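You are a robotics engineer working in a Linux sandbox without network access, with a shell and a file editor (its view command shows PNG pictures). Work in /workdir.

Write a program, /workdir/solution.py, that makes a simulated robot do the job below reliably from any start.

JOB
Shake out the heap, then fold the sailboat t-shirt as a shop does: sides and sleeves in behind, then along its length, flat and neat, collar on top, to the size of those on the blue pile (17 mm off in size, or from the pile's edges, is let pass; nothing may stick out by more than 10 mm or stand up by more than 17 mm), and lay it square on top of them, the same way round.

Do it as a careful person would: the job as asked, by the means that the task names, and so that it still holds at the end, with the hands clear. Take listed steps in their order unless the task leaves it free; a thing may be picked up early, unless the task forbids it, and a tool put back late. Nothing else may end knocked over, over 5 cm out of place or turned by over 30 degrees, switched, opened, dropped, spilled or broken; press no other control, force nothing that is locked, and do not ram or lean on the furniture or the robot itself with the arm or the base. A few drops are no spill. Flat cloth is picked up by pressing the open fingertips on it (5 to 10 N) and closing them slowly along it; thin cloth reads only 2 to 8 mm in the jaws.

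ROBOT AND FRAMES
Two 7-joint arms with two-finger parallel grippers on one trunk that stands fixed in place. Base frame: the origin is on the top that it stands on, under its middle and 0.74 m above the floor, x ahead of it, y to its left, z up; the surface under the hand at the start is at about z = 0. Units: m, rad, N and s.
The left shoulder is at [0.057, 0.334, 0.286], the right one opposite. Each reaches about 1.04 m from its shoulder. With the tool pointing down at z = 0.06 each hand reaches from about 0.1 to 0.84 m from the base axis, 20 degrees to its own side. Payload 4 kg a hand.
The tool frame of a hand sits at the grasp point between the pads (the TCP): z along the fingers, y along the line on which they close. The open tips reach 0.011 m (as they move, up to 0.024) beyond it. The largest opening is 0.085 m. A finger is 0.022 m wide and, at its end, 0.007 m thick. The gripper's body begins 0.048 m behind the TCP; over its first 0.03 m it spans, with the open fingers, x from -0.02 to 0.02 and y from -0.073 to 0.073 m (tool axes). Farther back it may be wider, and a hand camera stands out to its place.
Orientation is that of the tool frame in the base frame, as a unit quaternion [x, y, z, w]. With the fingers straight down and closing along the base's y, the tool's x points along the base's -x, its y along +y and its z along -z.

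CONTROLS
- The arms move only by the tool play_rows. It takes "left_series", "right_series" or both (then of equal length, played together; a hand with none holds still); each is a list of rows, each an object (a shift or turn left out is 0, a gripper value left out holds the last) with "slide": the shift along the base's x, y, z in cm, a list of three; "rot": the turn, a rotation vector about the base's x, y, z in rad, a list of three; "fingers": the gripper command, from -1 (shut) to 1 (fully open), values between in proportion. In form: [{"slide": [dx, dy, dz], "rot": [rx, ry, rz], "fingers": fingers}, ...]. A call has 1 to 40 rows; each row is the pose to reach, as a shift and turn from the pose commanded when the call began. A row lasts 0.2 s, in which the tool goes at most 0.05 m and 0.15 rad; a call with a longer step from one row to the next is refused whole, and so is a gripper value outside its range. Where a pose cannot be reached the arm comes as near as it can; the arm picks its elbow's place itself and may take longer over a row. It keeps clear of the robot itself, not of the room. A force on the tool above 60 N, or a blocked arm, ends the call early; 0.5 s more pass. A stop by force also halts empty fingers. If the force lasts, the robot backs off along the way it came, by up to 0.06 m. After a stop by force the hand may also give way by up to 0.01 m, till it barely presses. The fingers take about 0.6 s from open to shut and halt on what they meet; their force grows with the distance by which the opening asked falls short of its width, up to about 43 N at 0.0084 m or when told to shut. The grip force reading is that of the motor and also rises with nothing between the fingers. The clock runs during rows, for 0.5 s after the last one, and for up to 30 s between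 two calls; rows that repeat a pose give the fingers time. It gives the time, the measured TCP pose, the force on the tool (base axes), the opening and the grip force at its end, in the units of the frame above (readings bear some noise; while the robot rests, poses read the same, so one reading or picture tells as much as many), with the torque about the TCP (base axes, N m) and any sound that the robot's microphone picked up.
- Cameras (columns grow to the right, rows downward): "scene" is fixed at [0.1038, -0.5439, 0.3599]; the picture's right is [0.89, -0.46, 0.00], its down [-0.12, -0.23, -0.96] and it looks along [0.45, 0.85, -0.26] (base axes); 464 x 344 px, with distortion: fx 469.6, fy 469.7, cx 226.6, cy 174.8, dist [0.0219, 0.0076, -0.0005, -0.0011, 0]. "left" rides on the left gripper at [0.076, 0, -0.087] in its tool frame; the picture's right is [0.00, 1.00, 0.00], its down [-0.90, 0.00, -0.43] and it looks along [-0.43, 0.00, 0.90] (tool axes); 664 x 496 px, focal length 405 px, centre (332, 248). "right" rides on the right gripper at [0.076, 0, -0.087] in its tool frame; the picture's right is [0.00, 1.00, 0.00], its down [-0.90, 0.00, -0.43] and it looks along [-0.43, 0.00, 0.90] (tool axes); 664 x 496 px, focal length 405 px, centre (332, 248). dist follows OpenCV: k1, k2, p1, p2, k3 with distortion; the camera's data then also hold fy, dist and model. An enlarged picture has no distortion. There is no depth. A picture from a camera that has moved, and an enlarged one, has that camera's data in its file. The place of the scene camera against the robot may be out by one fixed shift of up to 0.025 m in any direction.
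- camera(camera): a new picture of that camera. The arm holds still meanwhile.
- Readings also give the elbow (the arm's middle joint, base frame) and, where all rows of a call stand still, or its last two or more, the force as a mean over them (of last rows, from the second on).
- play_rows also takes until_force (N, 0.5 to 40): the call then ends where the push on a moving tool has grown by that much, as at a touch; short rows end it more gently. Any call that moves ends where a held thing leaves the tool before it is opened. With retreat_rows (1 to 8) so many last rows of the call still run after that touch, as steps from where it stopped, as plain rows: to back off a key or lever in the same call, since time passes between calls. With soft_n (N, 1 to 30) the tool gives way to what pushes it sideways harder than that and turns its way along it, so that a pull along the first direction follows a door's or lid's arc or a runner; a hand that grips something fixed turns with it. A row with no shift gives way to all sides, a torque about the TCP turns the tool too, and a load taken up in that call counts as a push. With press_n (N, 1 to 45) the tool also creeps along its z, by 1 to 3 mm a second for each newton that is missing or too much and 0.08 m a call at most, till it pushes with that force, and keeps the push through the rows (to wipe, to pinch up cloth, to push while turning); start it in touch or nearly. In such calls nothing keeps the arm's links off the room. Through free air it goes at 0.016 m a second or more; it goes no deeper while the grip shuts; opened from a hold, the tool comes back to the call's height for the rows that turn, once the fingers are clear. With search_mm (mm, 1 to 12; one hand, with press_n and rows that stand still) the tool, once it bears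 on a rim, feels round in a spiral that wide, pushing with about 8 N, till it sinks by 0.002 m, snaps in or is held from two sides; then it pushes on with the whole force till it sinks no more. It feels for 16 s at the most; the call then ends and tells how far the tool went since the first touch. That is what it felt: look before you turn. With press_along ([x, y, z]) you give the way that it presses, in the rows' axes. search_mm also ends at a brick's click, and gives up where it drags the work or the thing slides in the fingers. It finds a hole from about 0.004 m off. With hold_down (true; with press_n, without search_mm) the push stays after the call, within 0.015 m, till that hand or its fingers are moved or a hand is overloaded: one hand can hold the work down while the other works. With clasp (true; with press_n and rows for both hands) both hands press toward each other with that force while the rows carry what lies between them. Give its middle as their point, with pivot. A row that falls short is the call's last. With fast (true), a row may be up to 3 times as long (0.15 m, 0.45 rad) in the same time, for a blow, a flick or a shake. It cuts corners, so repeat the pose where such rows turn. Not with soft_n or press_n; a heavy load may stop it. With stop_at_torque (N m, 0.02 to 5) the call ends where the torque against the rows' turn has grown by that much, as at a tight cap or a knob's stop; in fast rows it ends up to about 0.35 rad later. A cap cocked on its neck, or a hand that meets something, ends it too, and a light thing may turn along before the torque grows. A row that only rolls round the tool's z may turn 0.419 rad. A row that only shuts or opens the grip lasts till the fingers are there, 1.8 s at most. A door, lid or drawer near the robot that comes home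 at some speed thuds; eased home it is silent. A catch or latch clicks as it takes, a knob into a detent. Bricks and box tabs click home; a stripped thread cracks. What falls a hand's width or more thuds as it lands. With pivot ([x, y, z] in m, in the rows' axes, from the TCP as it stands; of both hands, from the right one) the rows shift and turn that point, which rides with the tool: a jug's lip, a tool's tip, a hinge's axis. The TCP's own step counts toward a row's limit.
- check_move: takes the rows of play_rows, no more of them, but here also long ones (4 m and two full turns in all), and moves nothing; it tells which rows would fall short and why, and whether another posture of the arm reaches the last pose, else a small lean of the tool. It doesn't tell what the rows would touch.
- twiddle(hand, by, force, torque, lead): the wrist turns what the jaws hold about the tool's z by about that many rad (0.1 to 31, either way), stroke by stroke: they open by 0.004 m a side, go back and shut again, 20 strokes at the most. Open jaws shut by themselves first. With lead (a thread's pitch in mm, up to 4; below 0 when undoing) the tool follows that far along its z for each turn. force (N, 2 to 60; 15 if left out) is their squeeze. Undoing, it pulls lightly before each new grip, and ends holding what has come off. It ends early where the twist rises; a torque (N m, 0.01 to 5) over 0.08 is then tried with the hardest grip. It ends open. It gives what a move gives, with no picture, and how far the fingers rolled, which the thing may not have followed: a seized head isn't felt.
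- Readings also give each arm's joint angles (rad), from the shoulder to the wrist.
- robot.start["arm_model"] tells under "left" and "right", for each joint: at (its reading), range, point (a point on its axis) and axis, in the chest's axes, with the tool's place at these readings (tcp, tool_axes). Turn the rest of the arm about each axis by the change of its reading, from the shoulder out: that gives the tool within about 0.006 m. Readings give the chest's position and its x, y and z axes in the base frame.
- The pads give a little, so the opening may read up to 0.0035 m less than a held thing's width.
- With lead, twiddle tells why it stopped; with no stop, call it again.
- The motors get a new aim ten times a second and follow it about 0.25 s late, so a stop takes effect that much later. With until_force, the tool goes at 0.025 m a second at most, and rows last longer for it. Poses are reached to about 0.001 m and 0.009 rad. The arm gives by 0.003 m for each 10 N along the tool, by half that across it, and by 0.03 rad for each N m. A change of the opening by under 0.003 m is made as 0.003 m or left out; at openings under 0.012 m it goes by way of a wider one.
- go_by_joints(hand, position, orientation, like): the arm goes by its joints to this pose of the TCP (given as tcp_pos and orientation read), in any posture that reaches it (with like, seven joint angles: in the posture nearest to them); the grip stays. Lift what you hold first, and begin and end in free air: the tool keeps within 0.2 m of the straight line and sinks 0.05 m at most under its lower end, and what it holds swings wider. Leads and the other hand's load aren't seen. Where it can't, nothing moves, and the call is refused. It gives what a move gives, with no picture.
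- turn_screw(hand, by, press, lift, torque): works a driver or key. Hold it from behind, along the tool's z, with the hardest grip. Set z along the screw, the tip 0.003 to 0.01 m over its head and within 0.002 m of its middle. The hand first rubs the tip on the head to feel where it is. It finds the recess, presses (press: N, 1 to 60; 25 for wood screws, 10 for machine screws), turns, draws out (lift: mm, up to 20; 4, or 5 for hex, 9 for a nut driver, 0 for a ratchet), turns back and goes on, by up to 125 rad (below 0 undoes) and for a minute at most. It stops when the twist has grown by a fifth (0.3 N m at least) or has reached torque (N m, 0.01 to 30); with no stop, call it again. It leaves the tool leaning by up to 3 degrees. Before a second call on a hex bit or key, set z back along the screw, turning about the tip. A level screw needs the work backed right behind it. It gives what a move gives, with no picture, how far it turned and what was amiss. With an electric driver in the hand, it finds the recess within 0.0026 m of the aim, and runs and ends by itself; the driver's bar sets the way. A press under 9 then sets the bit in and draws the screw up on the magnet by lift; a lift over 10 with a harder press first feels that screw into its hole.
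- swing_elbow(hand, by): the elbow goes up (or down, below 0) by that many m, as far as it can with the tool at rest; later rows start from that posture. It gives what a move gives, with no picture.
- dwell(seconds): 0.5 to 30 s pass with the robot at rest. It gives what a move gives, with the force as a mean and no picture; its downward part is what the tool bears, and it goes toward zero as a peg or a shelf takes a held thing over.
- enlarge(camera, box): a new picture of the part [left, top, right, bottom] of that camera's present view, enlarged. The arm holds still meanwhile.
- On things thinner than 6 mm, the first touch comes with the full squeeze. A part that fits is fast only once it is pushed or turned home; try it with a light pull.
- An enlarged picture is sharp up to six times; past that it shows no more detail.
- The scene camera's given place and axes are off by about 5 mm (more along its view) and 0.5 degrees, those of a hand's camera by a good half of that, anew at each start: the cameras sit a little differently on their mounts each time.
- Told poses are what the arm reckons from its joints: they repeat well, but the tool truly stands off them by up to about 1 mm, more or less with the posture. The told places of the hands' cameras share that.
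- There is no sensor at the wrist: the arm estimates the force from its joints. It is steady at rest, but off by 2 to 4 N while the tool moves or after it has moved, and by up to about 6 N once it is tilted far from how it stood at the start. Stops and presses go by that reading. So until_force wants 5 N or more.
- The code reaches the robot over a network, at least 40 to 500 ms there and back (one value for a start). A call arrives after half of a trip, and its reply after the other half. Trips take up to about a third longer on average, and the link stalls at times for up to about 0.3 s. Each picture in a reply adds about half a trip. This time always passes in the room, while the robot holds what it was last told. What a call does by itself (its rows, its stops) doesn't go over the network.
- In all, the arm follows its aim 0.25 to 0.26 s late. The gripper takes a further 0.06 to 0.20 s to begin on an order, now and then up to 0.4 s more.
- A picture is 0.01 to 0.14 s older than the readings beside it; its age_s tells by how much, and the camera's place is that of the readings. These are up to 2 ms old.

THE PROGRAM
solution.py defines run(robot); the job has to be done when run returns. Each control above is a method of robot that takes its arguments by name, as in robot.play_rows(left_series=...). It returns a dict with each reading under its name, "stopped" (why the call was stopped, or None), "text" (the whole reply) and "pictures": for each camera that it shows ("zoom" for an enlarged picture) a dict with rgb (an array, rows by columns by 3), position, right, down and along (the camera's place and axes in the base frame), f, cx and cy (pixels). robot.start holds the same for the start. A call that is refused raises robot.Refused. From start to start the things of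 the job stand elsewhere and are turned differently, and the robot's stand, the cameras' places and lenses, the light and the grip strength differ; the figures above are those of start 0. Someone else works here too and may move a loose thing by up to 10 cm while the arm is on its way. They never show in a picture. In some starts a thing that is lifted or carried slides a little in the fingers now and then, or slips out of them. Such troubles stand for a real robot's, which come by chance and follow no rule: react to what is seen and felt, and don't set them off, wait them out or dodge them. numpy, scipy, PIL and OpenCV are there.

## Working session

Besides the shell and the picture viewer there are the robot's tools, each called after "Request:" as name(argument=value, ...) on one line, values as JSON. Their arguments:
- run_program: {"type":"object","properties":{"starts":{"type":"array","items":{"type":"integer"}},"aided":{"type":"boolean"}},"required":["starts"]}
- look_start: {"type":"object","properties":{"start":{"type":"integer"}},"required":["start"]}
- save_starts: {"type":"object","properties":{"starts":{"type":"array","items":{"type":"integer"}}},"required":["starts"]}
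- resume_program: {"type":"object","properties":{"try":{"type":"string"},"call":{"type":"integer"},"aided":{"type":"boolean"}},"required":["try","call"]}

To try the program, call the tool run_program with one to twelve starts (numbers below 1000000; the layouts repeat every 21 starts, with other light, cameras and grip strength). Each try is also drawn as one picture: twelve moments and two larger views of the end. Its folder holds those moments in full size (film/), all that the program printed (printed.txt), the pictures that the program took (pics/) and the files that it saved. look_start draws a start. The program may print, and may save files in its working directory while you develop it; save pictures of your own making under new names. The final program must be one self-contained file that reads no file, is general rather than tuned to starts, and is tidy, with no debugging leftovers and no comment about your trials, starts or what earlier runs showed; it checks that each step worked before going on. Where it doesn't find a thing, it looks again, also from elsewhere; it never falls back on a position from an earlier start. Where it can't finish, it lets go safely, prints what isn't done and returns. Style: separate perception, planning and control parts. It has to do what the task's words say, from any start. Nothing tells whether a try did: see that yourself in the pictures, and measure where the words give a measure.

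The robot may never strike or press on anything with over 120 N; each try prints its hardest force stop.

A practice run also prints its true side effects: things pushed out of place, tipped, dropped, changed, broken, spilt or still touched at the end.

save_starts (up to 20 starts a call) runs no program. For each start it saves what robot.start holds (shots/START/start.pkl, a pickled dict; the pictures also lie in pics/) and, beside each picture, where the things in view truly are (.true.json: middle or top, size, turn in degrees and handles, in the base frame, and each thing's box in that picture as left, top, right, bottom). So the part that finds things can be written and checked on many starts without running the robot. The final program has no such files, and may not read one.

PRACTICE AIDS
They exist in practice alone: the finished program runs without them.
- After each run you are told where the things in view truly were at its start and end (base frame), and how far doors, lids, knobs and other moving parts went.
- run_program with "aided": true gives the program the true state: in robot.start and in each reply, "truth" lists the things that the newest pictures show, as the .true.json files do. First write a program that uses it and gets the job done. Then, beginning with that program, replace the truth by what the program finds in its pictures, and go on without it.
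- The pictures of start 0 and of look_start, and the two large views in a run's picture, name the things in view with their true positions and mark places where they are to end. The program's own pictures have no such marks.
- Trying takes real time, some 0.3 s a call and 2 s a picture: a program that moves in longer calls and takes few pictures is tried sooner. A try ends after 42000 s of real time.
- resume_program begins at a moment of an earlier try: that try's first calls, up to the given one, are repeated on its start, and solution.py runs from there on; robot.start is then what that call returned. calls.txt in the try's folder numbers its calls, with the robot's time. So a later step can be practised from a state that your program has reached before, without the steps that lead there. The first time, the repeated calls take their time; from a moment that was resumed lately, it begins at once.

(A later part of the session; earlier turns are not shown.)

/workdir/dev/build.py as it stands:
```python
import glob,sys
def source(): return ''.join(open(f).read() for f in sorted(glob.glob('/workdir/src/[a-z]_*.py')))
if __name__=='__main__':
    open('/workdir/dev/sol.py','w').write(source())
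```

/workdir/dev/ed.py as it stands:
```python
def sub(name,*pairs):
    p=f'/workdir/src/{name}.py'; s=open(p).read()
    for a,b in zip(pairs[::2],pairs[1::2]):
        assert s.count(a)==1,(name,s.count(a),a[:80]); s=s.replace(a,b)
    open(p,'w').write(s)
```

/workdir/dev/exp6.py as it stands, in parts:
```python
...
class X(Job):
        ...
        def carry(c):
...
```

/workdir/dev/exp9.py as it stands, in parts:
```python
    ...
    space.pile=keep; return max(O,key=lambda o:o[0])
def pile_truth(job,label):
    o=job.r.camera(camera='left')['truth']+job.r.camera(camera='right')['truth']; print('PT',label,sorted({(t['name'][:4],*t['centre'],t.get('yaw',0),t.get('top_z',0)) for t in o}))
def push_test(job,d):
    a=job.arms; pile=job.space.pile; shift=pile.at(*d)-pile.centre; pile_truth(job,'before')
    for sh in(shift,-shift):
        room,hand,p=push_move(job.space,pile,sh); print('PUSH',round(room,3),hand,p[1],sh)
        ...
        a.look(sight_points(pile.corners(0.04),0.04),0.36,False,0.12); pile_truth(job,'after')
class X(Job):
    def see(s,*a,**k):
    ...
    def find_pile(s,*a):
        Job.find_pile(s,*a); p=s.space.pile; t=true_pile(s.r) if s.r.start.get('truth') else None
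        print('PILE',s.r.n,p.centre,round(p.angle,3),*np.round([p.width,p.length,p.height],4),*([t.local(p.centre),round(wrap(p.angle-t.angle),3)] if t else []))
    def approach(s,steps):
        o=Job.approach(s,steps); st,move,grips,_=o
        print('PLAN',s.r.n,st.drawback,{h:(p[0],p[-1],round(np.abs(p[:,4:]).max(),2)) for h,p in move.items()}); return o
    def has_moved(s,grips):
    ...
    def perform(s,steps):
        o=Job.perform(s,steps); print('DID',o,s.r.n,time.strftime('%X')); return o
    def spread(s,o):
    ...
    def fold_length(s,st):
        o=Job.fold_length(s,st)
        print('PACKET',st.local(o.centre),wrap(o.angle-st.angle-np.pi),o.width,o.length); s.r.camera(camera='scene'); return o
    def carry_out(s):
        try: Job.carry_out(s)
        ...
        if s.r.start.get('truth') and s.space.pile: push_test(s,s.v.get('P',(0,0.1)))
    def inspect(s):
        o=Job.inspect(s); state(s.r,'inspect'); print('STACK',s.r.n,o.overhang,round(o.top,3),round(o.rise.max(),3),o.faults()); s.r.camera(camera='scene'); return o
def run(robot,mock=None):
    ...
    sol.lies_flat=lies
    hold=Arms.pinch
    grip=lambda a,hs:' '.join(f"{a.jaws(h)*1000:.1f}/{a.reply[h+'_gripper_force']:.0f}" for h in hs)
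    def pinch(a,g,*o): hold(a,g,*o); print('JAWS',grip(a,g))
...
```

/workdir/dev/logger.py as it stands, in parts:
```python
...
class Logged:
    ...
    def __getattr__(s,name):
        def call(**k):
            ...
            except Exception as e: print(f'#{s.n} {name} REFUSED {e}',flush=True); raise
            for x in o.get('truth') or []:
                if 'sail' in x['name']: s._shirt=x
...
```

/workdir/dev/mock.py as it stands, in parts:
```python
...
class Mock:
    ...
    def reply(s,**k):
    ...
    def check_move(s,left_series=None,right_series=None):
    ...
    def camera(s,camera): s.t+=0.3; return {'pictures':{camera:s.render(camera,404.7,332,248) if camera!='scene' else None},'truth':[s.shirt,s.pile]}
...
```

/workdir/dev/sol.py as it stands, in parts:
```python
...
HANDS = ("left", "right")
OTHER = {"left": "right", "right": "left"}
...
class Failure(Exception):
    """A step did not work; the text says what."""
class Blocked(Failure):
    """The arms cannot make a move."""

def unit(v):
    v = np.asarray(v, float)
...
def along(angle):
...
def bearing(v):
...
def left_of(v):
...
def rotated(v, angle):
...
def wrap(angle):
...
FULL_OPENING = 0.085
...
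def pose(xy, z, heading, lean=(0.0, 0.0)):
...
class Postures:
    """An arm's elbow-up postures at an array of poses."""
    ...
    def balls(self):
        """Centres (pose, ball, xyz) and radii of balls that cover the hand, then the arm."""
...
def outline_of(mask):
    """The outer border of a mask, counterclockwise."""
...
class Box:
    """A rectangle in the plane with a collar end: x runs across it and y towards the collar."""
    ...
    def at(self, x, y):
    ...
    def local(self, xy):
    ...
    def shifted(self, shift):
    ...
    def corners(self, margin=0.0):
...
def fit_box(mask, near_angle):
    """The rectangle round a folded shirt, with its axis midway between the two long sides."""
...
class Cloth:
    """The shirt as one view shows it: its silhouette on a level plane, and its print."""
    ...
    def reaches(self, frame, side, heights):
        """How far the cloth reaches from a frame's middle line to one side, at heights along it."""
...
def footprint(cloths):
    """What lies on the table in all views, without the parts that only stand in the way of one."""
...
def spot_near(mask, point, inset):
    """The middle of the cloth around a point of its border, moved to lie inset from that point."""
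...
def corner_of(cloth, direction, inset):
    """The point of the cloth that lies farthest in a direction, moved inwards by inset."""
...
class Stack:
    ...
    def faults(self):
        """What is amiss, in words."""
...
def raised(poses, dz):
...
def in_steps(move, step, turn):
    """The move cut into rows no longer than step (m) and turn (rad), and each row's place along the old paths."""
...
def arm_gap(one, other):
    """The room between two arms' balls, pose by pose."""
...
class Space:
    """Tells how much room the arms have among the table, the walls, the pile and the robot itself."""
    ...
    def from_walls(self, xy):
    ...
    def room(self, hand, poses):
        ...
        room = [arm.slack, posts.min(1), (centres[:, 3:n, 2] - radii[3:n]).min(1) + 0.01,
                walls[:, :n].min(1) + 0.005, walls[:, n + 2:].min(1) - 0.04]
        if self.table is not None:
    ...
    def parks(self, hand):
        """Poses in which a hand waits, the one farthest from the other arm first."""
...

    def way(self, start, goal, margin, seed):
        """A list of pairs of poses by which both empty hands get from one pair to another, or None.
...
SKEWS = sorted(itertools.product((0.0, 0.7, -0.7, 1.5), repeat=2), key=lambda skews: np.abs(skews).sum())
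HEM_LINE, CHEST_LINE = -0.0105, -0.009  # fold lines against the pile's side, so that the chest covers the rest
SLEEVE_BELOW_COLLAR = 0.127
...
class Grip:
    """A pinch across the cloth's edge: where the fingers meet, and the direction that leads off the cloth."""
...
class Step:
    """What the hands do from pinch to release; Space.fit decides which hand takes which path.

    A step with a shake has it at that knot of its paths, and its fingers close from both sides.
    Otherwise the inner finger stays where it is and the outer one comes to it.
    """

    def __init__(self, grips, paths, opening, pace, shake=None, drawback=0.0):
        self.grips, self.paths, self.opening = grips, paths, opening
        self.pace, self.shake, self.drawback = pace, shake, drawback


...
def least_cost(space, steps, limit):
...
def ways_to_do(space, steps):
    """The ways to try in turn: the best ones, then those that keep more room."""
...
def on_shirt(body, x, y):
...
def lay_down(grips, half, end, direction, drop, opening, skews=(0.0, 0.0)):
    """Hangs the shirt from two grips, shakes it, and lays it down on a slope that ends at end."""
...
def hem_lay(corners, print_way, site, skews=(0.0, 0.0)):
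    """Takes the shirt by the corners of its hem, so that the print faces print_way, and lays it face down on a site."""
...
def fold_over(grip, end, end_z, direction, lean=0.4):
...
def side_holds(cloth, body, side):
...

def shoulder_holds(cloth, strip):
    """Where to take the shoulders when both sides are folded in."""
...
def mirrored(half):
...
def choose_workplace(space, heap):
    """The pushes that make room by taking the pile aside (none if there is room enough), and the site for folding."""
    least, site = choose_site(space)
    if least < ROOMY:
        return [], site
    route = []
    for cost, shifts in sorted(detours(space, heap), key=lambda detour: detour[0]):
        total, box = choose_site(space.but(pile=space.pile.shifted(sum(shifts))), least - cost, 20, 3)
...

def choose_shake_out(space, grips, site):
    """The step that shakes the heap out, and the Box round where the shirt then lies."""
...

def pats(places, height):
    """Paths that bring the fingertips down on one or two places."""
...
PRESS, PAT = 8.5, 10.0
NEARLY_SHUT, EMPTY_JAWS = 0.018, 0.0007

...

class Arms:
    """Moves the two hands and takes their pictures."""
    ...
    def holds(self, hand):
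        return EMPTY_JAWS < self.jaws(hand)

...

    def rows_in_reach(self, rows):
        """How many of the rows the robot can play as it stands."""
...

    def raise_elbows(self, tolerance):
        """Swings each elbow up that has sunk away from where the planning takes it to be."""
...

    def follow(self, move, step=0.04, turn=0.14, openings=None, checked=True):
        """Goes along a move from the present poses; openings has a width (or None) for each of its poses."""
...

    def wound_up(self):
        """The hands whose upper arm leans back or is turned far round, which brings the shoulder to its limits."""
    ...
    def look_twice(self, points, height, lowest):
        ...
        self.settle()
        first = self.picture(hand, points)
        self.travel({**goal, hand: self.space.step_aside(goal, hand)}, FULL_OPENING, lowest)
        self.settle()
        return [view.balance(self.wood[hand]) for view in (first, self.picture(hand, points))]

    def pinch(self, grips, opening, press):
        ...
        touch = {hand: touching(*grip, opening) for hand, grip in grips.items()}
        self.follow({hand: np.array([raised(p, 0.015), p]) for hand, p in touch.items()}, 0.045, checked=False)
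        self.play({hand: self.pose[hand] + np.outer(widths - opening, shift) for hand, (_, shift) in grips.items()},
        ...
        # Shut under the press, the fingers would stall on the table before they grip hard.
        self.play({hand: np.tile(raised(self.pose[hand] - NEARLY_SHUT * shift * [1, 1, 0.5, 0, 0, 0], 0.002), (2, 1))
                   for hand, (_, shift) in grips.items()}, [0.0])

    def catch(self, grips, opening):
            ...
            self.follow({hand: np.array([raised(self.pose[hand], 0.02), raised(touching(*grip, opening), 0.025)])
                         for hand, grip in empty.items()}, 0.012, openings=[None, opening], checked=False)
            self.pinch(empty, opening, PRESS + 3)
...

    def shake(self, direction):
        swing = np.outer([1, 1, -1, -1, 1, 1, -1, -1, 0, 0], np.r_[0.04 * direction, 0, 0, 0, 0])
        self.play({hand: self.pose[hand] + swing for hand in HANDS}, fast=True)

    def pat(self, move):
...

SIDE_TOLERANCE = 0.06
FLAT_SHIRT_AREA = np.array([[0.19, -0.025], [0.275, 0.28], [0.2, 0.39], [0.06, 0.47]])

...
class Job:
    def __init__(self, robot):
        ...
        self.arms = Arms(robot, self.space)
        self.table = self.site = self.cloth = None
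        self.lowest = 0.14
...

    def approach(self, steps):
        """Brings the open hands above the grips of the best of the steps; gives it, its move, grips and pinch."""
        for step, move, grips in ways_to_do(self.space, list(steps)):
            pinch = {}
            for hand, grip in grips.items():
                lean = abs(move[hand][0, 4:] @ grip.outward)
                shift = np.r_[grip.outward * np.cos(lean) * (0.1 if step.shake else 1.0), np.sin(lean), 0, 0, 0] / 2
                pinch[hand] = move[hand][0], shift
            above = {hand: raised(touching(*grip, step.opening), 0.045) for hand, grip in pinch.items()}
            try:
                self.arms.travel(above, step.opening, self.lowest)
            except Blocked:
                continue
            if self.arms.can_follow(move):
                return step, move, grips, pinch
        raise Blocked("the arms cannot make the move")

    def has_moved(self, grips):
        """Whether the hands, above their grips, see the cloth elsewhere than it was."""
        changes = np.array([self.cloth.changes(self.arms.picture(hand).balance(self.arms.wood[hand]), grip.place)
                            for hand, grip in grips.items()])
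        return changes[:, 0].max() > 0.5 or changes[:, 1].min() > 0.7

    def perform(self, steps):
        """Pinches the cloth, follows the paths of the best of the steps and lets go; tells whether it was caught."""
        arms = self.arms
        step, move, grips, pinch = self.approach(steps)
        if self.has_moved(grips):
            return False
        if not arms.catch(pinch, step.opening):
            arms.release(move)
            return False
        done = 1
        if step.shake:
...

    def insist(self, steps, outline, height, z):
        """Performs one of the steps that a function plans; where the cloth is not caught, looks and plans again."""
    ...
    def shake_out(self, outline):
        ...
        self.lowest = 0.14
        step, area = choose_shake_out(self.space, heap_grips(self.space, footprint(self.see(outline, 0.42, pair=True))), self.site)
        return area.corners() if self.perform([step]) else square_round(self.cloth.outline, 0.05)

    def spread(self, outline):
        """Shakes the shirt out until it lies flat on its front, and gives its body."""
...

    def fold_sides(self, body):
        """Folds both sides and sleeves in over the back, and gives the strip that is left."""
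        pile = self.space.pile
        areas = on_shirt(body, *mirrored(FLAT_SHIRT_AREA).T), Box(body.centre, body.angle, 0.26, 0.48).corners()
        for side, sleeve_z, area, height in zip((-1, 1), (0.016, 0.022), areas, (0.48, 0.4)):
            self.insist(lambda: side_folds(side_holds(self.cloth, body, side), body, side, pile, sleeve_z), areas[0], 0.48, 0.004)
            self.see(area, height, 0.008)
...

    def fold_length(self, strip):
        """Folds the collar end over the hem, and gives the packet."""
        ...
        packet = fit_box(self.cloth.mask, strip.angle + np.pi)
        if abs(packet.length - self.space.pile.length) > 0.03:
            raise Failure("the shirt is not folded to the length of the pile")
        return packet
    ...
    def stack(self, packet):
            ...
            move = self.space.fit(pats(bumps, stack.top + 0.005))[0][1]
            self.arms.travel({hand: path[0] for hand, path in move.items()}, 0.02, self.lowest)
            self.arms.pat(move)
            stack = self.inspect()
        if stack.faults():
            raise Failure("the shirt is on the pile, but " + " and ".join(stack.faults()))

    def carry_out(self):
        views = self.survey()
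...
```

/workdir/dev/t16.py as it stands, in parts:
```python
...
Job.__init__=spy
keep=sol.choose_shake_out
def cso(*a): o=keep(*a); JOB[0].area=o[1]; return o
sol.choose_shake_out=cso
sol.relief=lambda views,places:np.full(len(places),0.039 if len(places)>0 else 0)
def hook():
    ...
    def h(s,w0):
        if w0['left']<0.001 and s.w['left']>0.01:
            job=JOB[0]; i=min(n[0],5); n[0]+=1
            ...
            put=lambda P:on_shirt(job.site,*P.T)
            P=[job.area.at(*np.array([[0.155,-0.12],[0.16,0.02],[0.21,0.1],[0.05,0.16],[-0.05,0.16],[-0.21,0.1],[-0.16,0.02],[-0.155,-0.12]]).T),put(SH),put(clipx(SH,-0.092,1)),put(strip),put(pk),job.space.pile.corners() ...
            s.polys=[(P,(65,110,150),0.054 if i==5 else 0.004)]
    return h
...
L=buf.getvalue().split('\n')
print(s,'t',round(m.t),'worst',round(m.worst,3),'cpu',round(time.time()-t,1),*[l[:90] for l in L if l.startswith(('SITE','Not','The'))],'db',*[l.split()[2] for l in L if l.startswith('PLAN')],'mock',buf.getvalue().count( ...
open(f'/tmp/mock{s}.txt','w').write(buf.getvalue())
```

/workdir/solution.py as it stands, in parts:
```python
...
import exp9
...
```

```bash
cd /workdir; for f in runs/01[4567]_*/log.txt; do s=${f#*start}; s=${s%/*}; echo -n "L$((s%21)):"; grep -h "^SEEN" $f | head -4 | awk '{printf "%s%d ", substr($5,1,1), $4*1000}'; echo -n "| "; done; echo
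```

```text
L12:| L17:| L18:| L3:| L12:| L17:| L18:| L12:| L17:| L18:| L12:| L18:| L0:F29 F87 F84 F75 | L8:F29 F91 F144 F115 | L12:F30 F95 F145 F115 | L17:F28 F94 F141 F114 | L18:F30 F92 F140 F111 | L2:F29 F93 F144 F108 | L3:F30 F92 F142 F113 | L4:F29 | L7:F30 F92 F143 F116 | L9:F29 F89 F140 F110 | L11:F29 F91 F140 F113 | L13:F29 F88 F140 F109 | L0:F30 F91 F149 F116 | L2:F30 F89 F143 F109 | L3:F29 F89 F144 F113 | L4:F29 F92 F141 F107 | L7:F30 F93 F142 F109 | L8:F29 F90 F144 F107 | L9:F29 F91 F140 F106 | L11:F29 F92 F143 F109 | L12:F30 F90 F143 F107 | L13:F30 F90 F142 F113 | L14:F29 F97 F141 F109 | L18:F29 F94 F144 F109 | L0:F28 F89 F143 F110 | L1:F30 F93 F139 F107 | L3:F30 F88 F139 F107 | L4:F29 F90 F143 F105 | L6:F29 F90 F138 | L7:F30 F93 F146 F108 | L8:F29 F90 F139 F103 | L9:F29 F94 F145 F109 | L10:F30 F91 F142 F105 | L14:F29 F96 F138 F105 | L16:F31 | L17:F30 | 
```

```bash
cd /workdir/dev; python - <<'E'
from ed import sub
def between(name,start,end,new):
    p=f'/workdir/src/{name}.py'; s=open(p).read(); a=s.index(start); b=s.index(end,a) if end else len(s); open(p,'w').write(s[:a]+new+s[b:])
sub('a_base','''def unit(v):''','''class Slipped(Failure):
    """The cloth has left a hand."""


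def unit(v):''')
sub('c_space','walls[:, n + 2:].min(1) - 0.04]','walls[:, n + 2:].min(1) - 0.06]',
'''    def way(self, start''','''    def aside(self, move, now):
        """The pose of a hand that has no part in a move, out of the other arm's way."""
        if len(move) == 2:
            return {}
        (busy, path), = move.items()
        hand = OTHER[busy]
        options = np.array([now[hand], *self.parks(hand)][int(now[hand][2] < 0.15):])
        gaps = [arm_gap(Postures(hand, option).balls(), Postures(busy, path).balls()).min() for option in options]
        return {hand: options[np.argmax(np.minimum(gaps, 0.08))]}

    def way(self, start''')
sub('d_plan','HEM_LINE, CHEST_LINE = -0.0105, -0.009','HEM_LINE, CHEST_LINE = -0.014, -0.0095',
'''def shoulder_holds(''','''def tucks(cloth, body, side, half):
    """Ways to bring in the part of a folded side that lies farthest beyond half the width."""
    tip = corner_of(cloth, side * body.right, 0.0)
    excess = side * body.local(tip)[0] - half
    for skew in (0.0, 0.6, -0.6):
        grip = Grip(spot_near(cloth.mask, tip, 0.02), rotated(side * body.right, skew))
        end = grip.place - max(2 * (excess - 0.02), excess) * side * body.right
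        yield Step([grip], [fold_over(grip, end, 0.018, -side * body.right)], 0.036, 0.02, drawback=3 * abs(skew))


def shoulder_holds(''',
'''    least, site = choose_site(space)
    if least < ROOMY:
        return [], site
    route = []
''','''    least, site = choose_site(space)
    route = []
    if least < ROOMY:
        return route, site
''')
between('d_plan','def choose_shake_out(','def pats(','''def shake_outs(space, grips, site):
    """Ways to shake the heap out and lay it down, so that its hem can then be taken to the site."""
    shapes = [(dense(mirrored(np.array([[0.18, -0.27], [0.17, -0.08], [0.22, -0.04], [0.22, 0.02]]))), 0.025, 500)]
    now = bearing(grips[0].place - grips[1].place) - np.pi / 2
    for turn in np.radians(np.arange(-150, 151, 15)):
        way = along(now + turn)
        for cost, end in clear_places(space, shapes, now + turn, 3):
            step = lay_down(grips, 0.195, end, way, 0.30, 0.055)
            following = hem_lay([end - 0.235 * way + side * 0.15 * left_of(way) for side in (1, -1)], -way, site)
            step.drawback = cost + 0.3 * abs(turn) + least_cost(space, [following], 60)
            yield step


def shaken_area(step):
    """The outline within which the shirt lies after it has been shaken out."""
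    left, right = (path[-1, :2] for path in step.paths)
    way = -left_of(unit(left - right))
    return Box((left + right) / 2 - 0.12 * way, bearing(way), 0.46, 0.36).corners()


''')
sub('e_control','NEARLY_SHUT, EMPTY_JAWS = 0.018, 0.0007','NEARLY_SHUT, EMPTY_JAWS, FULL_JAWS = 0.018, 0.0007, 0.016\nEASE_OFF = (0.002, 0)\nELBOW_DRIFT, ELBOW_ROOM = 0.015, 0.08',
'return EMPTY_JAWS < self.jaws(hand)','return EMPTY_JAWS < self.jaws(hand) < FULL_JAWS')
between('e_control','    def rows_in_reach(','    def raise_elbows(','''    def out_of_reach(self, rows):
        """For each row, whether the robot as it stands would fall short of it."""
        lists = re.findall(r"fall short: row ([\\d, ]+)", self.robot.check_move(**self.series(rows))["text"])
        numbers = [int(number) for number in re.findall(r"\\d+", " ".join(lists))]
        return np.isin(np.arange(len(next(iter(rows.values())))) + 1, numbers)

    def shortfalls(self, move):
        """The same for a whole move."""
        for step in (0.06, 0.1, 0.2):
            rows, places = in_steps({hand: np.vstack([self.pose[hand], path]) for hand, path in move.items()}, step, 4 * step)
            if len(places) <= 40:
                break
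        return self.out_of_reach({hand: path[:40] for hand, path in rows.items()})

    def near_a_wall(self, rows):
        """For each row, whether an elbow, which the robot lets drift sideways, could by then have come near a wall."""
        near = []
        for hand, path in rows.items():
            arm = Postures(hand, np.vstack([self.pose[hand], path]))
            sideways = left_of(along(arm.azimuth)).T
            offset = (self.reply[f"{hand}_elbow"] - arm.elbow[0])[:2] @ sideways[0]
            drift = np.minimum(ELBOW_DRIFT * np.arange(len(sideways)), 0.2)[:, None]
            near += [self.space.from_walls(arm.elbow[:, :2] + (offset + sign * drift) * sideways) < ELBOW_ROOM for sign in (1, -1)]
        return np.any(near, axis=0)[1:]

''')
between('e_control','    def follow(','    def wound_up(','''    def follow(self, move, step=0.04, openings=None, regardless=False):
        """Goes along a move from the present poses; openings has a width (or None) for each of its poses.

        Rows that stay out of reach with the elbows raised end the move, unless it is to go on regardless.
        """
        rows, places = in_steps({hand: np.vstack([self.pose[hand], path]) for hand, path in move.items()}, step, 0.14)
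        widths = [None if openings is None else openings[int(np.ceil(place - 1e-9)) - 1] for place in places]
        done, halted_at = 0, None

        def part(count):
            return {hand: path[done:done + count] for hand, path in rows.items()}

        while done < len(places):
            if self.near_a_wall(part(4)).any():
                self.raise_elbows(0.03)
            wound = np.max([np.abs(path[:, 3] - path[0, 3]) for path in part(40).values()], axis=0) > 2.5
            count = min(max(first(wound | self.near_a_wall(part(40))), 2), len(places) - done)
            free = count if halted_at == done and regardless else first(self.out_of_reach(part(count)))
            if free < count:
                if free <= 1 and halted_at == done:
                    raise Blocked("the arms cannot go on")
                count = max(free - 1, 0)
                halted_at = done + count
            if count:
                self.play(part(count), widths[done:done + count])
                self.check_arrival(part(count), 0.05 if regardless else 0.02)
            done += count
            if halted_at == done:
                self.raise_elbows(0.02)

    def check_arrival(self, rows, tolerance):
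        stopped = self.reply["stopped"]
        if stopped:
            raise (Slipped if "left the tool" in stopped else Blocked)(f"a move ended early ({stopped})")
        if max(np.linalg.norm(self.pose[hand][:3] - path[-1, :3]) for hand, path in rows.items()) > tolerance:
            raise Blocked("a move fell short")

    def travel(self, goal, opening, lowest):
        """Brings both empty hands to poses, crossing no lower than lowest."""
        for attempt, margin in enumerate((0.02, 0.03, 0.01, 0.015)):
            self.unwind()
            with contextlib.suppress(Blocked):
                self.cross(goal, opening, lowest, margin, attempt)
                if not self.wound_up():
                    return self.raise_elbows(0.05)
        raise Blocked("no free way for the arms was found")

    def cross(self, goal, opening, lowest, margin=0.015, seed=0):
        """One try at travel."""
        ends = np.array([[poses[hand] for hand in HANDS] for poses in (self.pose, goal)])
        clear = ends.copy()
        clear[..., 2] = np.maximum(clear[..., 2], lowest)
        route = self.space.way(*clear, margin, seed)
        if route is None:
            raise Blocked("no free way for the arms was found")
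        route = np.array([ends[0], *route, ends[1]])
        moving = np.abs(np.diff(route, axis=0)).max((1, 2)) > 0.003
        moving[-1] |= not moving.any()
        self.follow({hand: route[1:][moving, k] for k, hand in enumerate(HANDS)}, 0.045, [opening] * moving.sum())

    def make_ready(self, move, opening, lowest):
        """Brings the hands to the start of a move, and one that has no part in it out of the way."""
        self.travel({**self.space.aside(move, self.pose), **{hand: path[0] for hand, path in move.items()}}, opening, lowest)

''')
sub('e_control','''class Arms:''','''def first(flags):
    """The number of flags before the first that is set."""
    return int(np.argmax(np.r_[flags, True]))


class Arms:''',
'''        first = self.picture(hand, points)
''','''        earlier = self.picture(hand, points)
''','for view in (first, self.picture(hand, points))]','for view in (earlier, self.picture(hand, points))]',
'0.045, checked=False)','0.045, regardless=True)','openings=[None, opening], checked=False)','[None, opening], regardless=True)',
'''        self.play({hand: np.tile(raised(self.pose[hand] - NEARLY_SHUT * shift * [1, 1, 0.5, 0, 0, 0], 0.002), (2, 1))
                   for hand, (_, shift) in grips.items()}, [0.0])''',
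'''        self.play({hand: np.tile(raised(self.pose[hand] - NEARLY_SHUT * shift * [1, 1, 0.5, 0, 0, 0], EASE_OFF[0]), (2 + EASE_OFF[1], 1))
                   for hand, (_, shift) in grips.items()}, [None] * EASE_OFF[1] + [0.0])''',
'''    def shake(self, direction):
        swing''','''    def carry(self, move, pace, shake=None):
        """Takes the pinched cloth along a move, shaking it at that knot; tells whether it got to the end.

        Cloth that slips from one hand is taken back by the other or, once past the middle, on to the end.
        """
        def go(knots):
            self.follow({hand: path[knots] for hand, path in move.items()}, pace, regardless=True)

        count = len(next(iter(move.values())))
        try:
            if shake:
                go(slice(1, shake + 1))
                self.shake(left_of(unit(self.pose["left"][:2] - self.pose["right"][:2])))
            go(slice((shake or 0) + 1, None))
            return True
        except Slipped:
            here = int(np.argmin(sum(np.linalg.norm(path[:, :3] - self.pose[hand][:3], axis=1) for hand, path in move.items())))
            onward = here >= count // 2
            with contextlib.suppress(Slipped):
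                go(slice(min(here + 1, count - 1), None) if onward else slice(max(here - 1, 0), None, -1))
            return onward

    def shake(self, direction):
        swing''',
'''        self.play({hand: self.pose[hand] + swing for hand in HANDS}, fast=True)
''','''        rows = {hand: self.pose[hand] + swing for hand in HANDS}
        self.play(rows, fast=True)
        self.check_arrival(rows, 0.05)
''')
between('f_job','SIDE_TOLERANCE','FLAT_SHIRT_AREA','SIDE_OUT, SIDE_IN = 0.012, 0.035  # how far a folded side may lie outside and inside the pile\'s width\n')
between('f_job','    def approach(','    def has_moved(','''    def approach(self, steps):
        """Brings the open hands above the grips of the best of the steps; gives it, its move, grips and pinch.

        A way on which the arms fall short in mid-air is taken only if there is no other.
        """
        def hover(step, move, grips):
            pinch = {}
            for hand, grip in grips.items():
                lean = abs(move[hand][0, 4:] @ grip.outward)
                shift = np.r_[grip.outward * np.cos(lean) * (0.1 if step.shake else 1.0), np.sin(lean), 0, 0, 0] / 2
                pinch[hand] = move[hand][0], shift
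            self.arms.make_ready({hand: np.vstack([raised(touching(*grip, step.opening), 0.045), move[hand]])
                                  for hand, grip in pinch.items()}, step.opening, self.lowest)
            return step, move, grips, pinch

        makeshifts = []
        for way in ways_to_do(self.space, list(steps)):
            with contextlib.suppress(Blocked):
                ready = hover(*way)
                short = self.arms.shortfalls(way[1])
                if not short.any():
                    return ready
                if not short[0] and not short[-1]:
                    makeshifts.append((short.mean(), way))
        if not makeshifts:
            raise Blocked("the arms cannot make the move")
        return hover(*min(makeshifts, key=lambda makeshift: makeshift[0])[1])

''')
between('f_job','    def perform(','    def insist(','''    def perform(self, steps):
        """Pinches the cloth, follows the paths of the best of the steps and lets go; gives that step if it was done."""
        step, move, grips, pinch = self.approach(steps)
        if self.has_moved(grips):
            return None
        done = self.arms.catch(pinch, step.opening) and self.arms.carry(move, step.pace, step.shake)
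        self.arms.release(move, 0.028 if done and not step.shake else 0.04)
        return step if done else None

''')
between('f_job','        step, area = choose_shake_out','    def spread(','''        grips = heap_grips(self.space, footprint(self.see(outline, 0.42, pair=True)))
        step = self.perform(shake_outs(self.space, grips, self.site))
        return shaken_area(step) if step else square_round(self.cloth.outline, 0.05)

''')
between('f_job','    def fold_sides(','    def fold_length(','''    def fold_side(self, body, side, sleeve_z, area, height):
        """Folds one side and its sleeve in over the back, and brings in whatever then still sticks out."""
        pile, flat_area = self.space.pile, on_shirt(body, *mirrored(FLAT_SHIRT_AREA).T)
        self.insist(lambda: side_folds(side_holds(self.cloth, body, side), body, side, pile, sleeve_z), flat_area, 0.48, 0.004)
        for tucks_left in (2, 1, 0):
            self.see(area, height, 0.008)
            if self.cloth.reaches(body, side, np.linspace(-0.19, 0.15, 18)).min() < pile.width / 2 - SIDE_IN:
                break
            if np.max(side * body.local(self.cloth.outline)[:, 0]) < pile.width / 2 + SIDE_OUT:
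                return
            if tucks_left:
                self.perform(tucks(self.cloth, body, side, pile.width / 2 + CHEST_LINE))
        raise Failure("a side is not folded in")

    def fold_sides(self, body):
        """Folds both sides in, and gives the strip that is left."""
        self.fold_side(body, -1, 0.016, on_shirt(body, *mirrored(FLAT_SHIRT_AREA).T), 0.48)
        self.fold_side(body, 1, 0.022, Box(body.centre, body.angle, 0.26, 0.48).corners(), 0.4)
        return fit_box(self.cloth.mask, body.angle)

''')
sub('f_job','''        if abs(packet.length - self.space.pile.length) > 0.03:
            raise Failure("the shirt is not folded to the length of the pile")''',
'''        pile = self.space.pile
        if not self.cloth.face_up or max(abs(packet.length - pile.length), abs(packet.width - pile.width)) > 0.024:
            raise Failure("the shirt is not folded to the size of the pile")''',
'self.arms.travel({hand: path[0] for hand, path in move.items()}, 0.02, self.lowest)','self.arms.make_ready(move, 0.02, self.lowest)',
'self.table = self.site = self.cloth = None','self.table = self.site = self.cloth = self.home = None\n        self.way_back = []')
between('f_job','    def carry_out(',None,'''    def push_pile(self, goal):
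        """Pushes the pile towards a place, along the one of its axes that leads nearest to it."""
        pile = self.space.pile
        shift = max((axis * (axis @ (goal - pile.centre)) for axis in (self.home.right, self.home.up)), key=np.linalg.norm)
        move = push(self.space, shift)[1]
        self.arms.make_ready(move, FULL_OPENING, max(self.lowest, pile.height + 0.05))
        self.arms.follow({hand: path[1:] for hand, path in move.items()}, 0.02, regardless=True)
        self.space.pile = pile.shifted(shift)

    def make_room(self, heap):
        """Chooses where to fold; where the pile leaves too little room, it is pushed aside for the time being."""
        self.home = self.space.pile
        route, self.site = choose_workplace(self.space, heap)
        for shift in route:
            self.way_back.insert(0, self.space.pile.centre)
            self.push_pile(self.space.pile.centre + shift)
            self.find_pile()
        if route:
            self.site = choose_site(self.space)[1]

    def find_stack(self):
        """Measures where the pile is from the shirt that lies on it."""
        pile = self.space.pile
        view, = self.arms.look(sight_points(pile.corners(0.05), pile.height), 0.4, False, self.lowest)
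        cloth = Cloth(view, self.table, self.home, self.home.height + 0.017)
        if not cloth.whole:
            raise Failure("the shirt was not seen on the pile")
        box = fit_box(cloth.mask, pile.angle)
        self.space.pile = Box(box.centre, box.angle, pile.width, pile.length, pile.height)

    def put_pile_back(self, measure):
        """Pushes the pile back the way it came, measuring its place with the function given."""
        way_back, self.way_back = self.way_back, []
        for goal in way_back + way_back[-1:] * 2:
            if np.linalg.norm(goal - self.space.pile.centre) > 0.025:
                self.push_pile(goal)
                measure()
        if way_back and np.linalg.norm(way_back[-1] - self.space.pile.centre) > 0.04:
            raise Failure("the pile is not back in its place")

    def fold(self, outline):
        """Shakes the shirt out and folds it, anew if a fold goes wrong; gives the packet."""
        for tries_left in range(FOLD_TRIES - 1, -1, -1):
            body = self.spread(outline)
            try:
                return self.fold_length(self.fold_sides(body))
            except Failure as trouble:
                if not tries_left:
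                    raise
                print(f"Starting again: {trouble}.")
                self.arms.let_go()
                outline = body.corners(0.06)

    def carry_out(self):
        views = self.survey()
        self.find_pile(views)
        cloths = [Cloth(view, self.table, self.space.pile) for view in views]
        outline = self.whereabouts(cloths)
        heap = footprint(cloths)
        self.make_room(outline_of(heap) if heap.any() else dense(outline))
        try:
            self.stack(self.fold(outline))
        except (Failure, self.arms.robot.Refused):
            self.arms.let_go()
            raise
        finally:
            self.put_pile_back(self.find_stack if self.space.pile.height > self.home.height + STACKED / 2 else self.find_pile)


def run(robot):
    job = Job(robot)
    try:
        job.carry_out()
        print("The shirt lies folded on the pile.")
    except (Failure, robot.Refused) as trouble:
        job.arms.let_go()
        print(f"Not done: {trouble}.")
''')
sub('f_job','FLAT_SHIRT_AREA = np','FOLD_TRIES = 2\nFLAT_SHIRT_AREA = np',
'''        if stack.faults():
            raise''','''        pile = self.space.pile
        self.space.pile = Box(pile.centre, pile.angle, pile.width, pile.length, pile.height + STACKED)
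        if stack.faults():
            raise''')
E
python build.py; grep -h "fall short" ../runs/017*/log.txt | sed 's/.*!! //' | grep -v "^[a-z]* hand would fall short: row [0-9, ]* (" | head -3;  grep -h "fall short" ../runs/01[67]*/log.txt | sed 's/.*!! //' | awk '{ if (length($0)>60) print }' | grep -o "row [0-9, .to-]*(" | awk '{print length($0), $0}' | sort -rn | head -3; grep -h -A1 "check_move.*fall short" ../runs/01[67]*/log.txt | grep -v "^#\|^--" | cut -c1-150 | head -3
```

```text
40 row 13, 14, 15, 16, 17, 18, 19, 20, 21 (
36 row 23, 24, 25, 26, 27, 28, 29, 30 (
32 row 17, 18, 19, 20, 21, 22, 23 (
right hand would fall short: row 13 (row 13: joint 6, 7 at its end (1 is at the shoulder); short by 0.001 m and 2.007 rad; another posture of the arm 
right hand would fall short: row 13 (row 13: joint 6, 7 at its end (1 is at the shoulder); short by 0.002 m and 2.025 rad; another posture of the arm 
Not done: the arms cannot make the move
```

```bash
cd /workdir/dev; python - <<'E'
s=open('exp9.py').read()
a=s.index('K=273'); b=s.index('class X(Job)')
s=s[:a]+'''V={}
def pile_truth(job,label):
    if not job.r.start.get('truth'): return
    o=job.r.truth or []; print('PT',label,sorted({(t['name'][:4],*t['centre'],t.get('yaw',0),t.get('top_z',0)) for t in o}))
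'''+s[b:]
a=s.index('    def carry_out(s):'); b=s.index('    def inspect(s):')
s=s[:a]+'''    def make_room(s,heap):
        t=time.time(); Job.make_room(s,heap); print('ROOM',len(s.way_back),s.home.local(s.space.pile.centre),'heap',len(heap),round(time.time()-t))
    def push_pile(s,goal):
        print('PUSH',s.r.n,s.home.local(s.space.pile.centre),s.home.local(goal)); Job.push_pile(s,goal)
    def find_stack(s):
        Job.find_stack(s); print('FOUND',s.r.n,s.home.local(s.space.pile.centre),round(wrap(s.space.pile.angle-s.home.angle),3)); pile_truth(s,'stack')
'''+s[b:]
s=s.replace("print('DID',o,s.r.n","print('DID',bool(o),s.r.n")
s=s.replace("t=true_pile(s.r) if s.r.start.get('truth') else None","pile_truth(s,'pile'); t=None")
s=s.replace("print('PLAN',s.r.n,st.drawback,","print('PLAN',s.r.n,round(st.drawback,1),")
s=s.replace("""        o=Job.fold_length(s,st)
        print('PACKET',st.local(o.centre),wrap(o.angle-st.angle-np.pi),o.width,o.length); s.r.camera(camera='scene'); return o""",
"""        try: return Job.fold_length(s,st)
        finally:
            o=fit_box(s.cloth.mask,st.angle+np.pi); print('PACKET',st.local(o.centre),wrap(o.angle-st.angle-np.pi),o.width,o.length)""")
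s=s.replace("    hold=Arms.pinch\n","""    tk=sol.tucks
    def tucks(c,b,side,half): print('TUCK',side,b.local(corner_of(c,side*b.right,0))); return tk(c,b,side,half)
    sol.tucks=tucks
    hold=Arms.pinch
""")
s=s.replace("V={}","""E1=dict(EASE_OFF=(0.005,0)); E2=dict(EASE_OFF=(0.004,1))
V={294+10:E1,294+15:E2,294+2:E1,294+8:E2}""")
open('exp10.py','w').write(s)
s=open('logger.py').read()
s=s.replace("            for x in o.get('truth') or []:","            s.truth=o.get('truth') or s.truth\n            for x in o.get('truth') or []:")
open('logger.py','w').write(s)
s=open('t16.py').read()
a=s.index('keep=sol.choose_shake_out'); b=s.index('sol.relief=')
s=s[:a]+'''keep=sol.shaken_area
def cso(step):
    o=keep(step); c=o.mean(0); JOB[0].area=Box(c,bearing(o[0]-o[3]),0,0); m.polys=[(JOB[0].area.at(*np.array([[0.155,-0.12],[0.16,0.02],[0.21,0.1],[0.05,0.16],[-0.05,0.16],[-0.21,0.1],[-0.16,0.02],[-0.155,-0.12]]).T),(65,110,150),0.004)]; return o
sol.shaken_area=cso
pp=Job.push_pile
def push_pile(job,goal):
    old=job.space.pile.centre; pp(job,goal); d=job.space.pile.centre-old; m.pile=dict(m.pile,centre=[*(np.array(m.pile['centre'][:2])+d),0.031])
    if len(m.polys[0])>2 and m.polys[0][2]>0.05: m.polys=[(m.polys[0][0]+d,*m.polys[0][1:])]
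Job.push_pile=push_pile
'''+s[b:]
s=s.replace("P=[job.area.at(*np.array([[0.155,-0.12],[0.16,0.02],[0.21,0.1],[0.05,0.16],[-0.05,0.16],[-0.21,0.1],[-0.16,0.02],[-0.155,-0.12]]).T),","P=[SH,")
s=s.replace("put(clipx(SH,-0.092,1))","put(clipx(SH,-0.09,1))").replace("s.polys=[(P,(65,110,150),0.054 if i==5 else 0.004)]","s.polys=[(P,(65,110,150),0.054 if i==5 else 0.004)]+([(job.space.pile.corners(-0.06) if i==5 else put(np.array([[.03,.05],[.03,.1],[-.03,.1],[-.03,.05]])),(200,60,60),0.055 if i==5 else 0.016)] if i>=4 else [])")
s=s.replace("if w0['left']<0.001 and s.w['left']>0.01:","if any(w0[h]<0.001 and s.w[h]>0.01 for h in HANDS):").replace("('SITE','Not','The')","('ROOM','SITE','Not','The','Start')")
s=s.replace("m.polys=[(m.polys[0][0]+d,*m.polys[0][1:])]","m.polys=[(p[0]+d,*p[1:]) for p in m.polys]")
open('t16.py','w').write(s)
E
export OMP_NUM_THREADS=1 OPENBLAS_NUM_THREADS=1; (for s in 0 17 6 19; do timeout 280 python t16.py exp10 $s; done > /tmp/a.txt 2>&1 &  for s in 14 16; do timeout 280 python t16.py exp10 $s; done > /tmp/b.txt 2>&1; wait); cat /tmp/a.txt /tmp/b.txt
```

```text
0 t 215 worst -0.006 cpu 29.7 ROOM 0 [0. 0.] heap 290 14 SITE [ 0.39 -0.14] 1.5707963267948966 The shirt lies folded on the pile. db 12.3 0.0 0.0 1.8 0.0 0.0 mock 0
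17 t 238 worst -0.038 cpu 43.5 ROOM 0 [0. 0.] heap 278 29 SITE [0.42 0.14] 5.759586531581287 The shirt lies folded on the pile. db 1.3 0.0 1.8 0.0 0.0 0.0 mock 27
6 t 254 worst -0.006 cpu 54.4 ROOM 0 [0. 0.] heap 270 12 SITE [ 0.31 -0.1 ] 1.5707963267948966 The shirt lies folded on the pile. db 30.1 0.0 6.8 6.8 0.0 4.0 mock 0
19 t 212 worst -0.019 cpu 28.8 ROOM 0 [0. 0.] heap 268 14 SITE [ 0.39 -0.06] 0.6981317007977318 The shirt lies folded on the pile. db 3.3 0.0 1.8 0.0 0.0 2.0 mock 9
14 t 294 worst -0.006 cpu 105.9 ROOM 2 [-0.25 -0.05] heap 289 83 SITE [ 0.38 -0.1 ] 1.7453292519943295 The shirt lies folded on the pile. db 9.6 0.0 0.0 0.0 0.0 0.0 mock 0
16 t 321 worst -0.06 cpu 142.7 ROOM 2 [ 0.25 -0.05] heap 245 127 SITE [ 0.43 -0.11] 0.5235987755982988 The shirt lies folded on the pile. db 1.7 0.0 1.8 1.8 0.0 0.0 mock 26
```

```bash
cd /workdir/dev; for s in 17 19 16; do echo == $s; grep -n "MOCK\|^PLAN\|^DID" /tmp/mock$s.txt | awk -F: '{ if ($2 ~ /MOCK/) {c++; if (c%6==1) print} else {c=0; print substr($0,1,18)} }' | sed 's/np.float64//g; s/array//g' | cut -c1-170 | head -14; done; grep "^PLAN" /tmp/mock17.txt /tmp/mock16.txt | head -20 | awk 'NR==1||NR==7' | cut -c1-330
```

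```text
== 17
3:  MOCK tight -0.037 0 {'left': (([ 0.46, -0.02,  0.37]), (0.043)), 'right': (([ 0.29, -0.36,  0.28]), (-0.037))}
9:  MOCK tight -0.032 6 {'left': (([0.44, 0.09, 0.32]), (0.024)), 'right': (([ 0.29, -0.36,  0.28]), (-0.032))}
17:  MOCK tight -0.027 1 {'left': (([0.42, 0.19, 0.28]), (0.013)), 'right': (([ 0.29, -0.36,  0.28]), (-0.027))}
25:  MOCK tight -0.027 0 {'left': (([0.41, 0.3 , 0.24]), (0.009)), 'right': (([ 0.29, -0.36,  0.28]), (-0.027))}
33:  MOCK tight -0.036 0 {'left': (([0.4 , 0.38, 0.2 ]), (0.011)), 'right': (([ 0.29, -0.36,  0.28]), (-0.036))}
88:PLAN 53 1.3 {'l
106:DID True 67 19
116:PLAN 74 0.0 {'
132:DID True 86 19
144:PLAN 93 1.8 {'
157:DID True 102 1
171:PLAN 113 0.0 {
184:DID True 122 1
199:PLAN 133 0.0 {
== 19
42:PLAN 34 3.3 {'l
60:DID True 48 19:
70:PLAN 55 0.0 {'l
86:DID True 67 19:
100:PLAN 76 1.8 {'
113:DID True 85 19
125:  MOCK tight -0.019 6 {'left': (([ 0.6 , -0.17,  0.1 ]), (-0.019)), 'right': (([ 0.33, -0.31,  0.1 ]), (0.025))}
129:PLAN 96 0.0 {'
134:  MOCK tight -0.012 0 {'left': (([ 0.6 , -0.17,  0.04]), (-0.012)), 'right': (([ 0.33, -0.31,  0.04]), (0.039))}
141:  MOCK tight -0.011 4 {'left': (([ 0.6 , -0.17,  0.03]), (-0.011)), 'right': (([ 0.33, -0.31,  0.03]), (0.028))}
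149:DID True 105 1
160:PLAN 112 0.0 {
173:DID True 121 1
196:PLAN 138 2.0 {
== 16
4:  MOCK tight -0.059 0 {'left': (([ 0.45, -0.02,  0.37]), (0.044)), 'right': (([ 0.32, -0.33,  0.29]), (-0.059))}
10:  MOCK tight -0.054 6 {'left': (([0.44, 0.08, 0.33]), (0.024)), 'right': (([ 0.32, -0.33,  0.29]), (-0.054))}
18:  MOCK tight -0.05 5 {'left': (([0.42, 0.18, 0.28]), (0.011)), 'right': (([ 0.33, -0.33,  0.29]), (-0.05))}
26:  MOCK tight -0.045 4 {'left': (([0.4 , 0.29, 0.24]), (0.005)), 'right': (([ 0.33, -0.32,  0.29]), (-0.045))}
34:  MOCK tight -0.054 3 {'left': (([0.39, 0.38, 0.2 ]), (0.01)), 'right': (([ 0.32, -0.33,  0.29]), (-0.054))}
114:PLAN 74 1.7 {'
132:DID True 88 19
146:PLAN 99 0.0 {'
162:DID True 111 1
176:PLAN 120 1.8 {
189:DID True 129 1
203:PLAN 140 1.8 {
216:DID True 149 1
227:PLAN 156 0.0 {
/tmp/mock17.txt:PLAN 53 1.3 {'left': (array([ 0.366, -0.377,  0.004,  1.206,  0.094,  0.245]), array([0.639, 0.077, 0.012, 0.243, 0.   , 0.   ]), np.float64(0.4)), 'right': (array([ 0.196, -0.471,  0.004,  0.506,  0.361,  0.2  ]), array([ 0.261, -0.017,  0.012,  0.243,  0.   ,  0.   ]), np.float64(0.6))}
/tmp/mock16.txt:PLAN 74 1.7 {'left': (array([ 0.385, -0.182,  0.004, -1.527, -0.015,  0.337]), array([ 0.217,  0.06 ,  0.012, -0.48 ,  0.   ,  0.   ]), np.float64(0.4)), 'right': (array([ 0.394, -0.376,  0.004,  1.614,  0.   ,  0.   ]), array([ 0.563, -0.12 ,  0.012,  2.661,  0.   ,  0.   ]), np.float64(0.14))}
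```

```bash
cd /workdir/dev; grep "^PILE\|^STRIP\|^BODY" /tmp/mock19.txt | cut -c1-150; grep "^PLAN 96" /tmp/mock19.txt | sed 's/array//g; s/np.float64//g'; cat > t28.py <<'E'
from t26 import *
s=int(sys.argv[1]); sp=space_of(s)
sites=[(cost,Box(place,angle,.32,.44)) for angle in np.radians(np.arange(0,360,10)) for cost,place in clear_places(sp,FLAT_SHIRT,angle,6)]
R=sorted([(c+effort(sp,site_tasks(b,sp.pile),70-c),c,k) for k,(c,b) in enumerate(sites)])
for t,c,k in R[:8]: print(round(t),round(c),report(sp,sites[k][1]))
E
python t28.py 19
```

```text
PILE 26 [0.21  0.199] -0.943 0.1884 0.2278 0.042
BODY [-0.    -0.001] 0.0029207401854725035 0.322 0.44017045034063346
STRIP [ 0.    -0.001] -0.0033329149243268574 0.18602220591356822 0.4366624453235014 [array([0.092, 0.092, 0.092, 0.093, 0.092, 0.093, 0.093]), array([
PILE 131 [0.21  0.199] -0.943 0.1884 0.2282 0.042
PLAN 96 0.0 {'left': (([ 0.592, -0.157,  0.004,  0.701, -0.201, -0.169]), ([ 0.437,  0.027,  0.022,  0.701, -0.058,  0.306]), (0.31)), 'right': (([ 0.319, -0.297,  0.004,  0.701,  0.086,  0.073]), ([ 0.247, -0.212,  0.012,  0.701, -0.117,  0.447]), (0.45))}
46 15 [ 0.42 -0.04] 40 clear 28 -35 10(d0 12,13,16) 2(d0 25,26,21) 2(d0 44,21,40) 2(d2 20,20,119) 15(d2 20,6,18)
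51 18 [ 0.37 -0.07] 30 clear 18 -32 6(d0 13,20,28) 4(d0 24,25,23) 2(d0 46,32,54) 6(d2 10,29,53) 15(d2 20,6,21)
52 14 [ 0.39 -0.06] 40 clear 23 -28 5(d0 12,20,26) 2(d0 19,22,24) 1(d0 38,33,107) 17(d7 1,30,117) 14(d2 20,6,20)
53 18 [ 0.38 -0.09] 40 clear 24 -43 4(d0 11,22,58) 2(d0 19,20,25) 3(d2 39,22,66) 11(d7 17,20,32) 14(d2 20,6,24)
56 15 [0.51 0.05] 230 clear 25 -35 6(d0 10,18,61) 11(d0 25,12,11) 10(d7 22,15,77) 0(d0 23,53,75) 14(d4 24,9,18)
65 21 [ 0.4  -0.05] 30 clear 16 -39 13(d0 15,16,30) 13(d0 21,21,12) 1(d0 41,32,85) 1(d0 17,33,106) 16(d2 20,6,9)
65 33 [0.48 0.02] 140 clear -29 84 9(d0 4,11,79) 13(d5 22,13,24) 1(d0 41,32,59) 0(d0 41,27,64) 10(d2 20,9,17)
70 8 [0.52 0.09] 60 clear 12 27 250(d0 4,-107,9) 12(d5 18,23,24) 2(d0 33,48,97) 0(d0 42,48,147) 12(d2 20,6,19)
```

```bash
cd /workdir/dev; python - <<'E'
from ed import sub
sub('d_plan','''    """What the hands do from pinch to release; Space.fit decides which hand takes which path.

    A step with a shake has it at that knot of its paths, and its fingers close from both sides.
    Otherwise the inner finger stays where it is and the outer one comes to it.
    """
''','''    """What the hands do from first touch to release; Space.fit decides which hand takes which path.

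    A step with a shake has it at that knot of its paths, and its fingers close from both sides.
    Otherwise the inner finger stays where it is and the outer one comes to it, so the hand sweeps inwards.
    """
''',
'''        self.grips, self.paths, self.opening = grips, paths, opening
        self.pace, self.shake, self.drawback = pace, shake, drawback
''','''        self.grips, self.opening, self.pace, self.shake, self.drawback = grips, opening, pace, shake, drawback
        self.sweep = 0.05 if shake else 0.5
        self.paths = [path.copy() for path in paths]
        for grip, path in zip(grips, self.paths):
            path[0, :2] += self.sweep * opening * grip.outward

    def pinch(self, grip, start):
        """The pose in which a hand that starts as given has shut, and its shift for each metre that the jaws are open."""
        lean = abs(start[4:] @ grip.outward)
        return np.r_[grip.place, start[2:]], np.r_[self.sweep * np.cos(lean) * grip.outward, np.sin(lean) / 2, 0, 0, 0]
''')
sub('f_job','''            pinch = {}
            for hand, grip in grips.items():
                lean = abs(move[hand][0, 4:] @ grip.outward)
                shift = np.r_[grip.outward * np.cos(lean) * (0.1 if step.shake else 1.0), np.sin(lean), 0, 0, 0] / 2
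                pinch[hand] = move[hand][0], shift
''','''            pinch = {hand: step.pinch(grip, move[hand][0]) for hand, grip in grips.items()}
''')
E
python build.py; export OMP_NUM_THREADS=1 OPENBLAS_NUM_THREADS=1; (for s in 19 1 6 8 20; do timeout 280 python t16.py exp10 $s; done > /tmp/a.txt 2>&1 &  for s in 5 10 2; do timeout 280 python t16.py exp10 $s; done > /tmp/b.txt 2>&1; wait); cat /tmp/a.txt /tmp/b.txt
```

```text
19 t 212 worst -0.014 cpu 27.3 ROOM 0 [0. 0.] heap 268 12 SITE [ 0.39 -0.06] 0.6981317007977318 The shirt lies folded on the pile. db 3.3 0.0 1.8 1.8 0.0 2.0 mock 2
1 t 223 worst -0.011 cpu 33.6 ROOM 0 [0. 0.] heap 278 12 SITE [ 0.32 -0.11] 1.7453292519943295 The shirt lies folded on the pile. db 41.9 0.0 6.8 8.6 0.0 0.0 mock 4
6 t 252 worst -0.004 cpu 54.4 ROOM 0 [0. 0.] heap 270 13 SITE [ 0.31 -0.1 ] 1.5707963267948966 The shirt lies folded on the pile. db 30.1 0.0 6.8 8.6 0.0 4.0 mock 0
8 t 210 worst 0.004 cpu 22.7 ROOM 0 [0. 0.] heap 239 12 SITE [ 0.43 -0.13] 6.1086523819801535 The shirt lies folded on the pile. db 2.7 0.0 1.8 0.0 0.0 2.0 mock 0
20 t 317 worst -0.029 cpu 169.2 ROOM 2 [ 0.2  -0.05] heap 247 151 SITE [ 0.39 -0.16] 0.6981317007977318 The shirt lies folded on the pile. db 2.4 0.0 6.8 6.8 0.0 0.0 mock 11
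5 t 310 worst -0.021 cpu 176.7 ROOM 2 [ 0.15 -0.1 ] heap 274 158 SITE [ 0.41 -0.16] 0.5235987755982988 The shirt lies folded on the pile. db 4.1 0.0 1.8 6.8 0.0 0.0 mock 50
10 t 259 worst -0.027 cpu 139.9 ROOM 1 [ 0.3 -0. ] heap 247 124 SITE [ 0.4  -0.13] 0.3490658503988659 The shirt lies folded on the pile. db 2.7 0.0 1.8 3.6 0.0 0.0 mock 5
2 t 244 worst 0.001 cpu 90.7 ROOM 1 [ 0.  -0.1] heap 275 77 SITE [ 0.39 -0.1 ] 6.1086523819801535 The shirt lies folded on the pile. db 1.9 0.0 0.0 0.0 0.0 0.0 mock 0
```

```bash
cd /workdir; sed -i 's/exp9/exp10/g' solution.py; cat solution.py
```

```text
import sys,traceback; sys.path[:0]=['/workdir/dev']
import exp10
def run(robot):
    try: exp10.run(robot)
    except Exception: print(traceback.format_exc(),flush=True)
```

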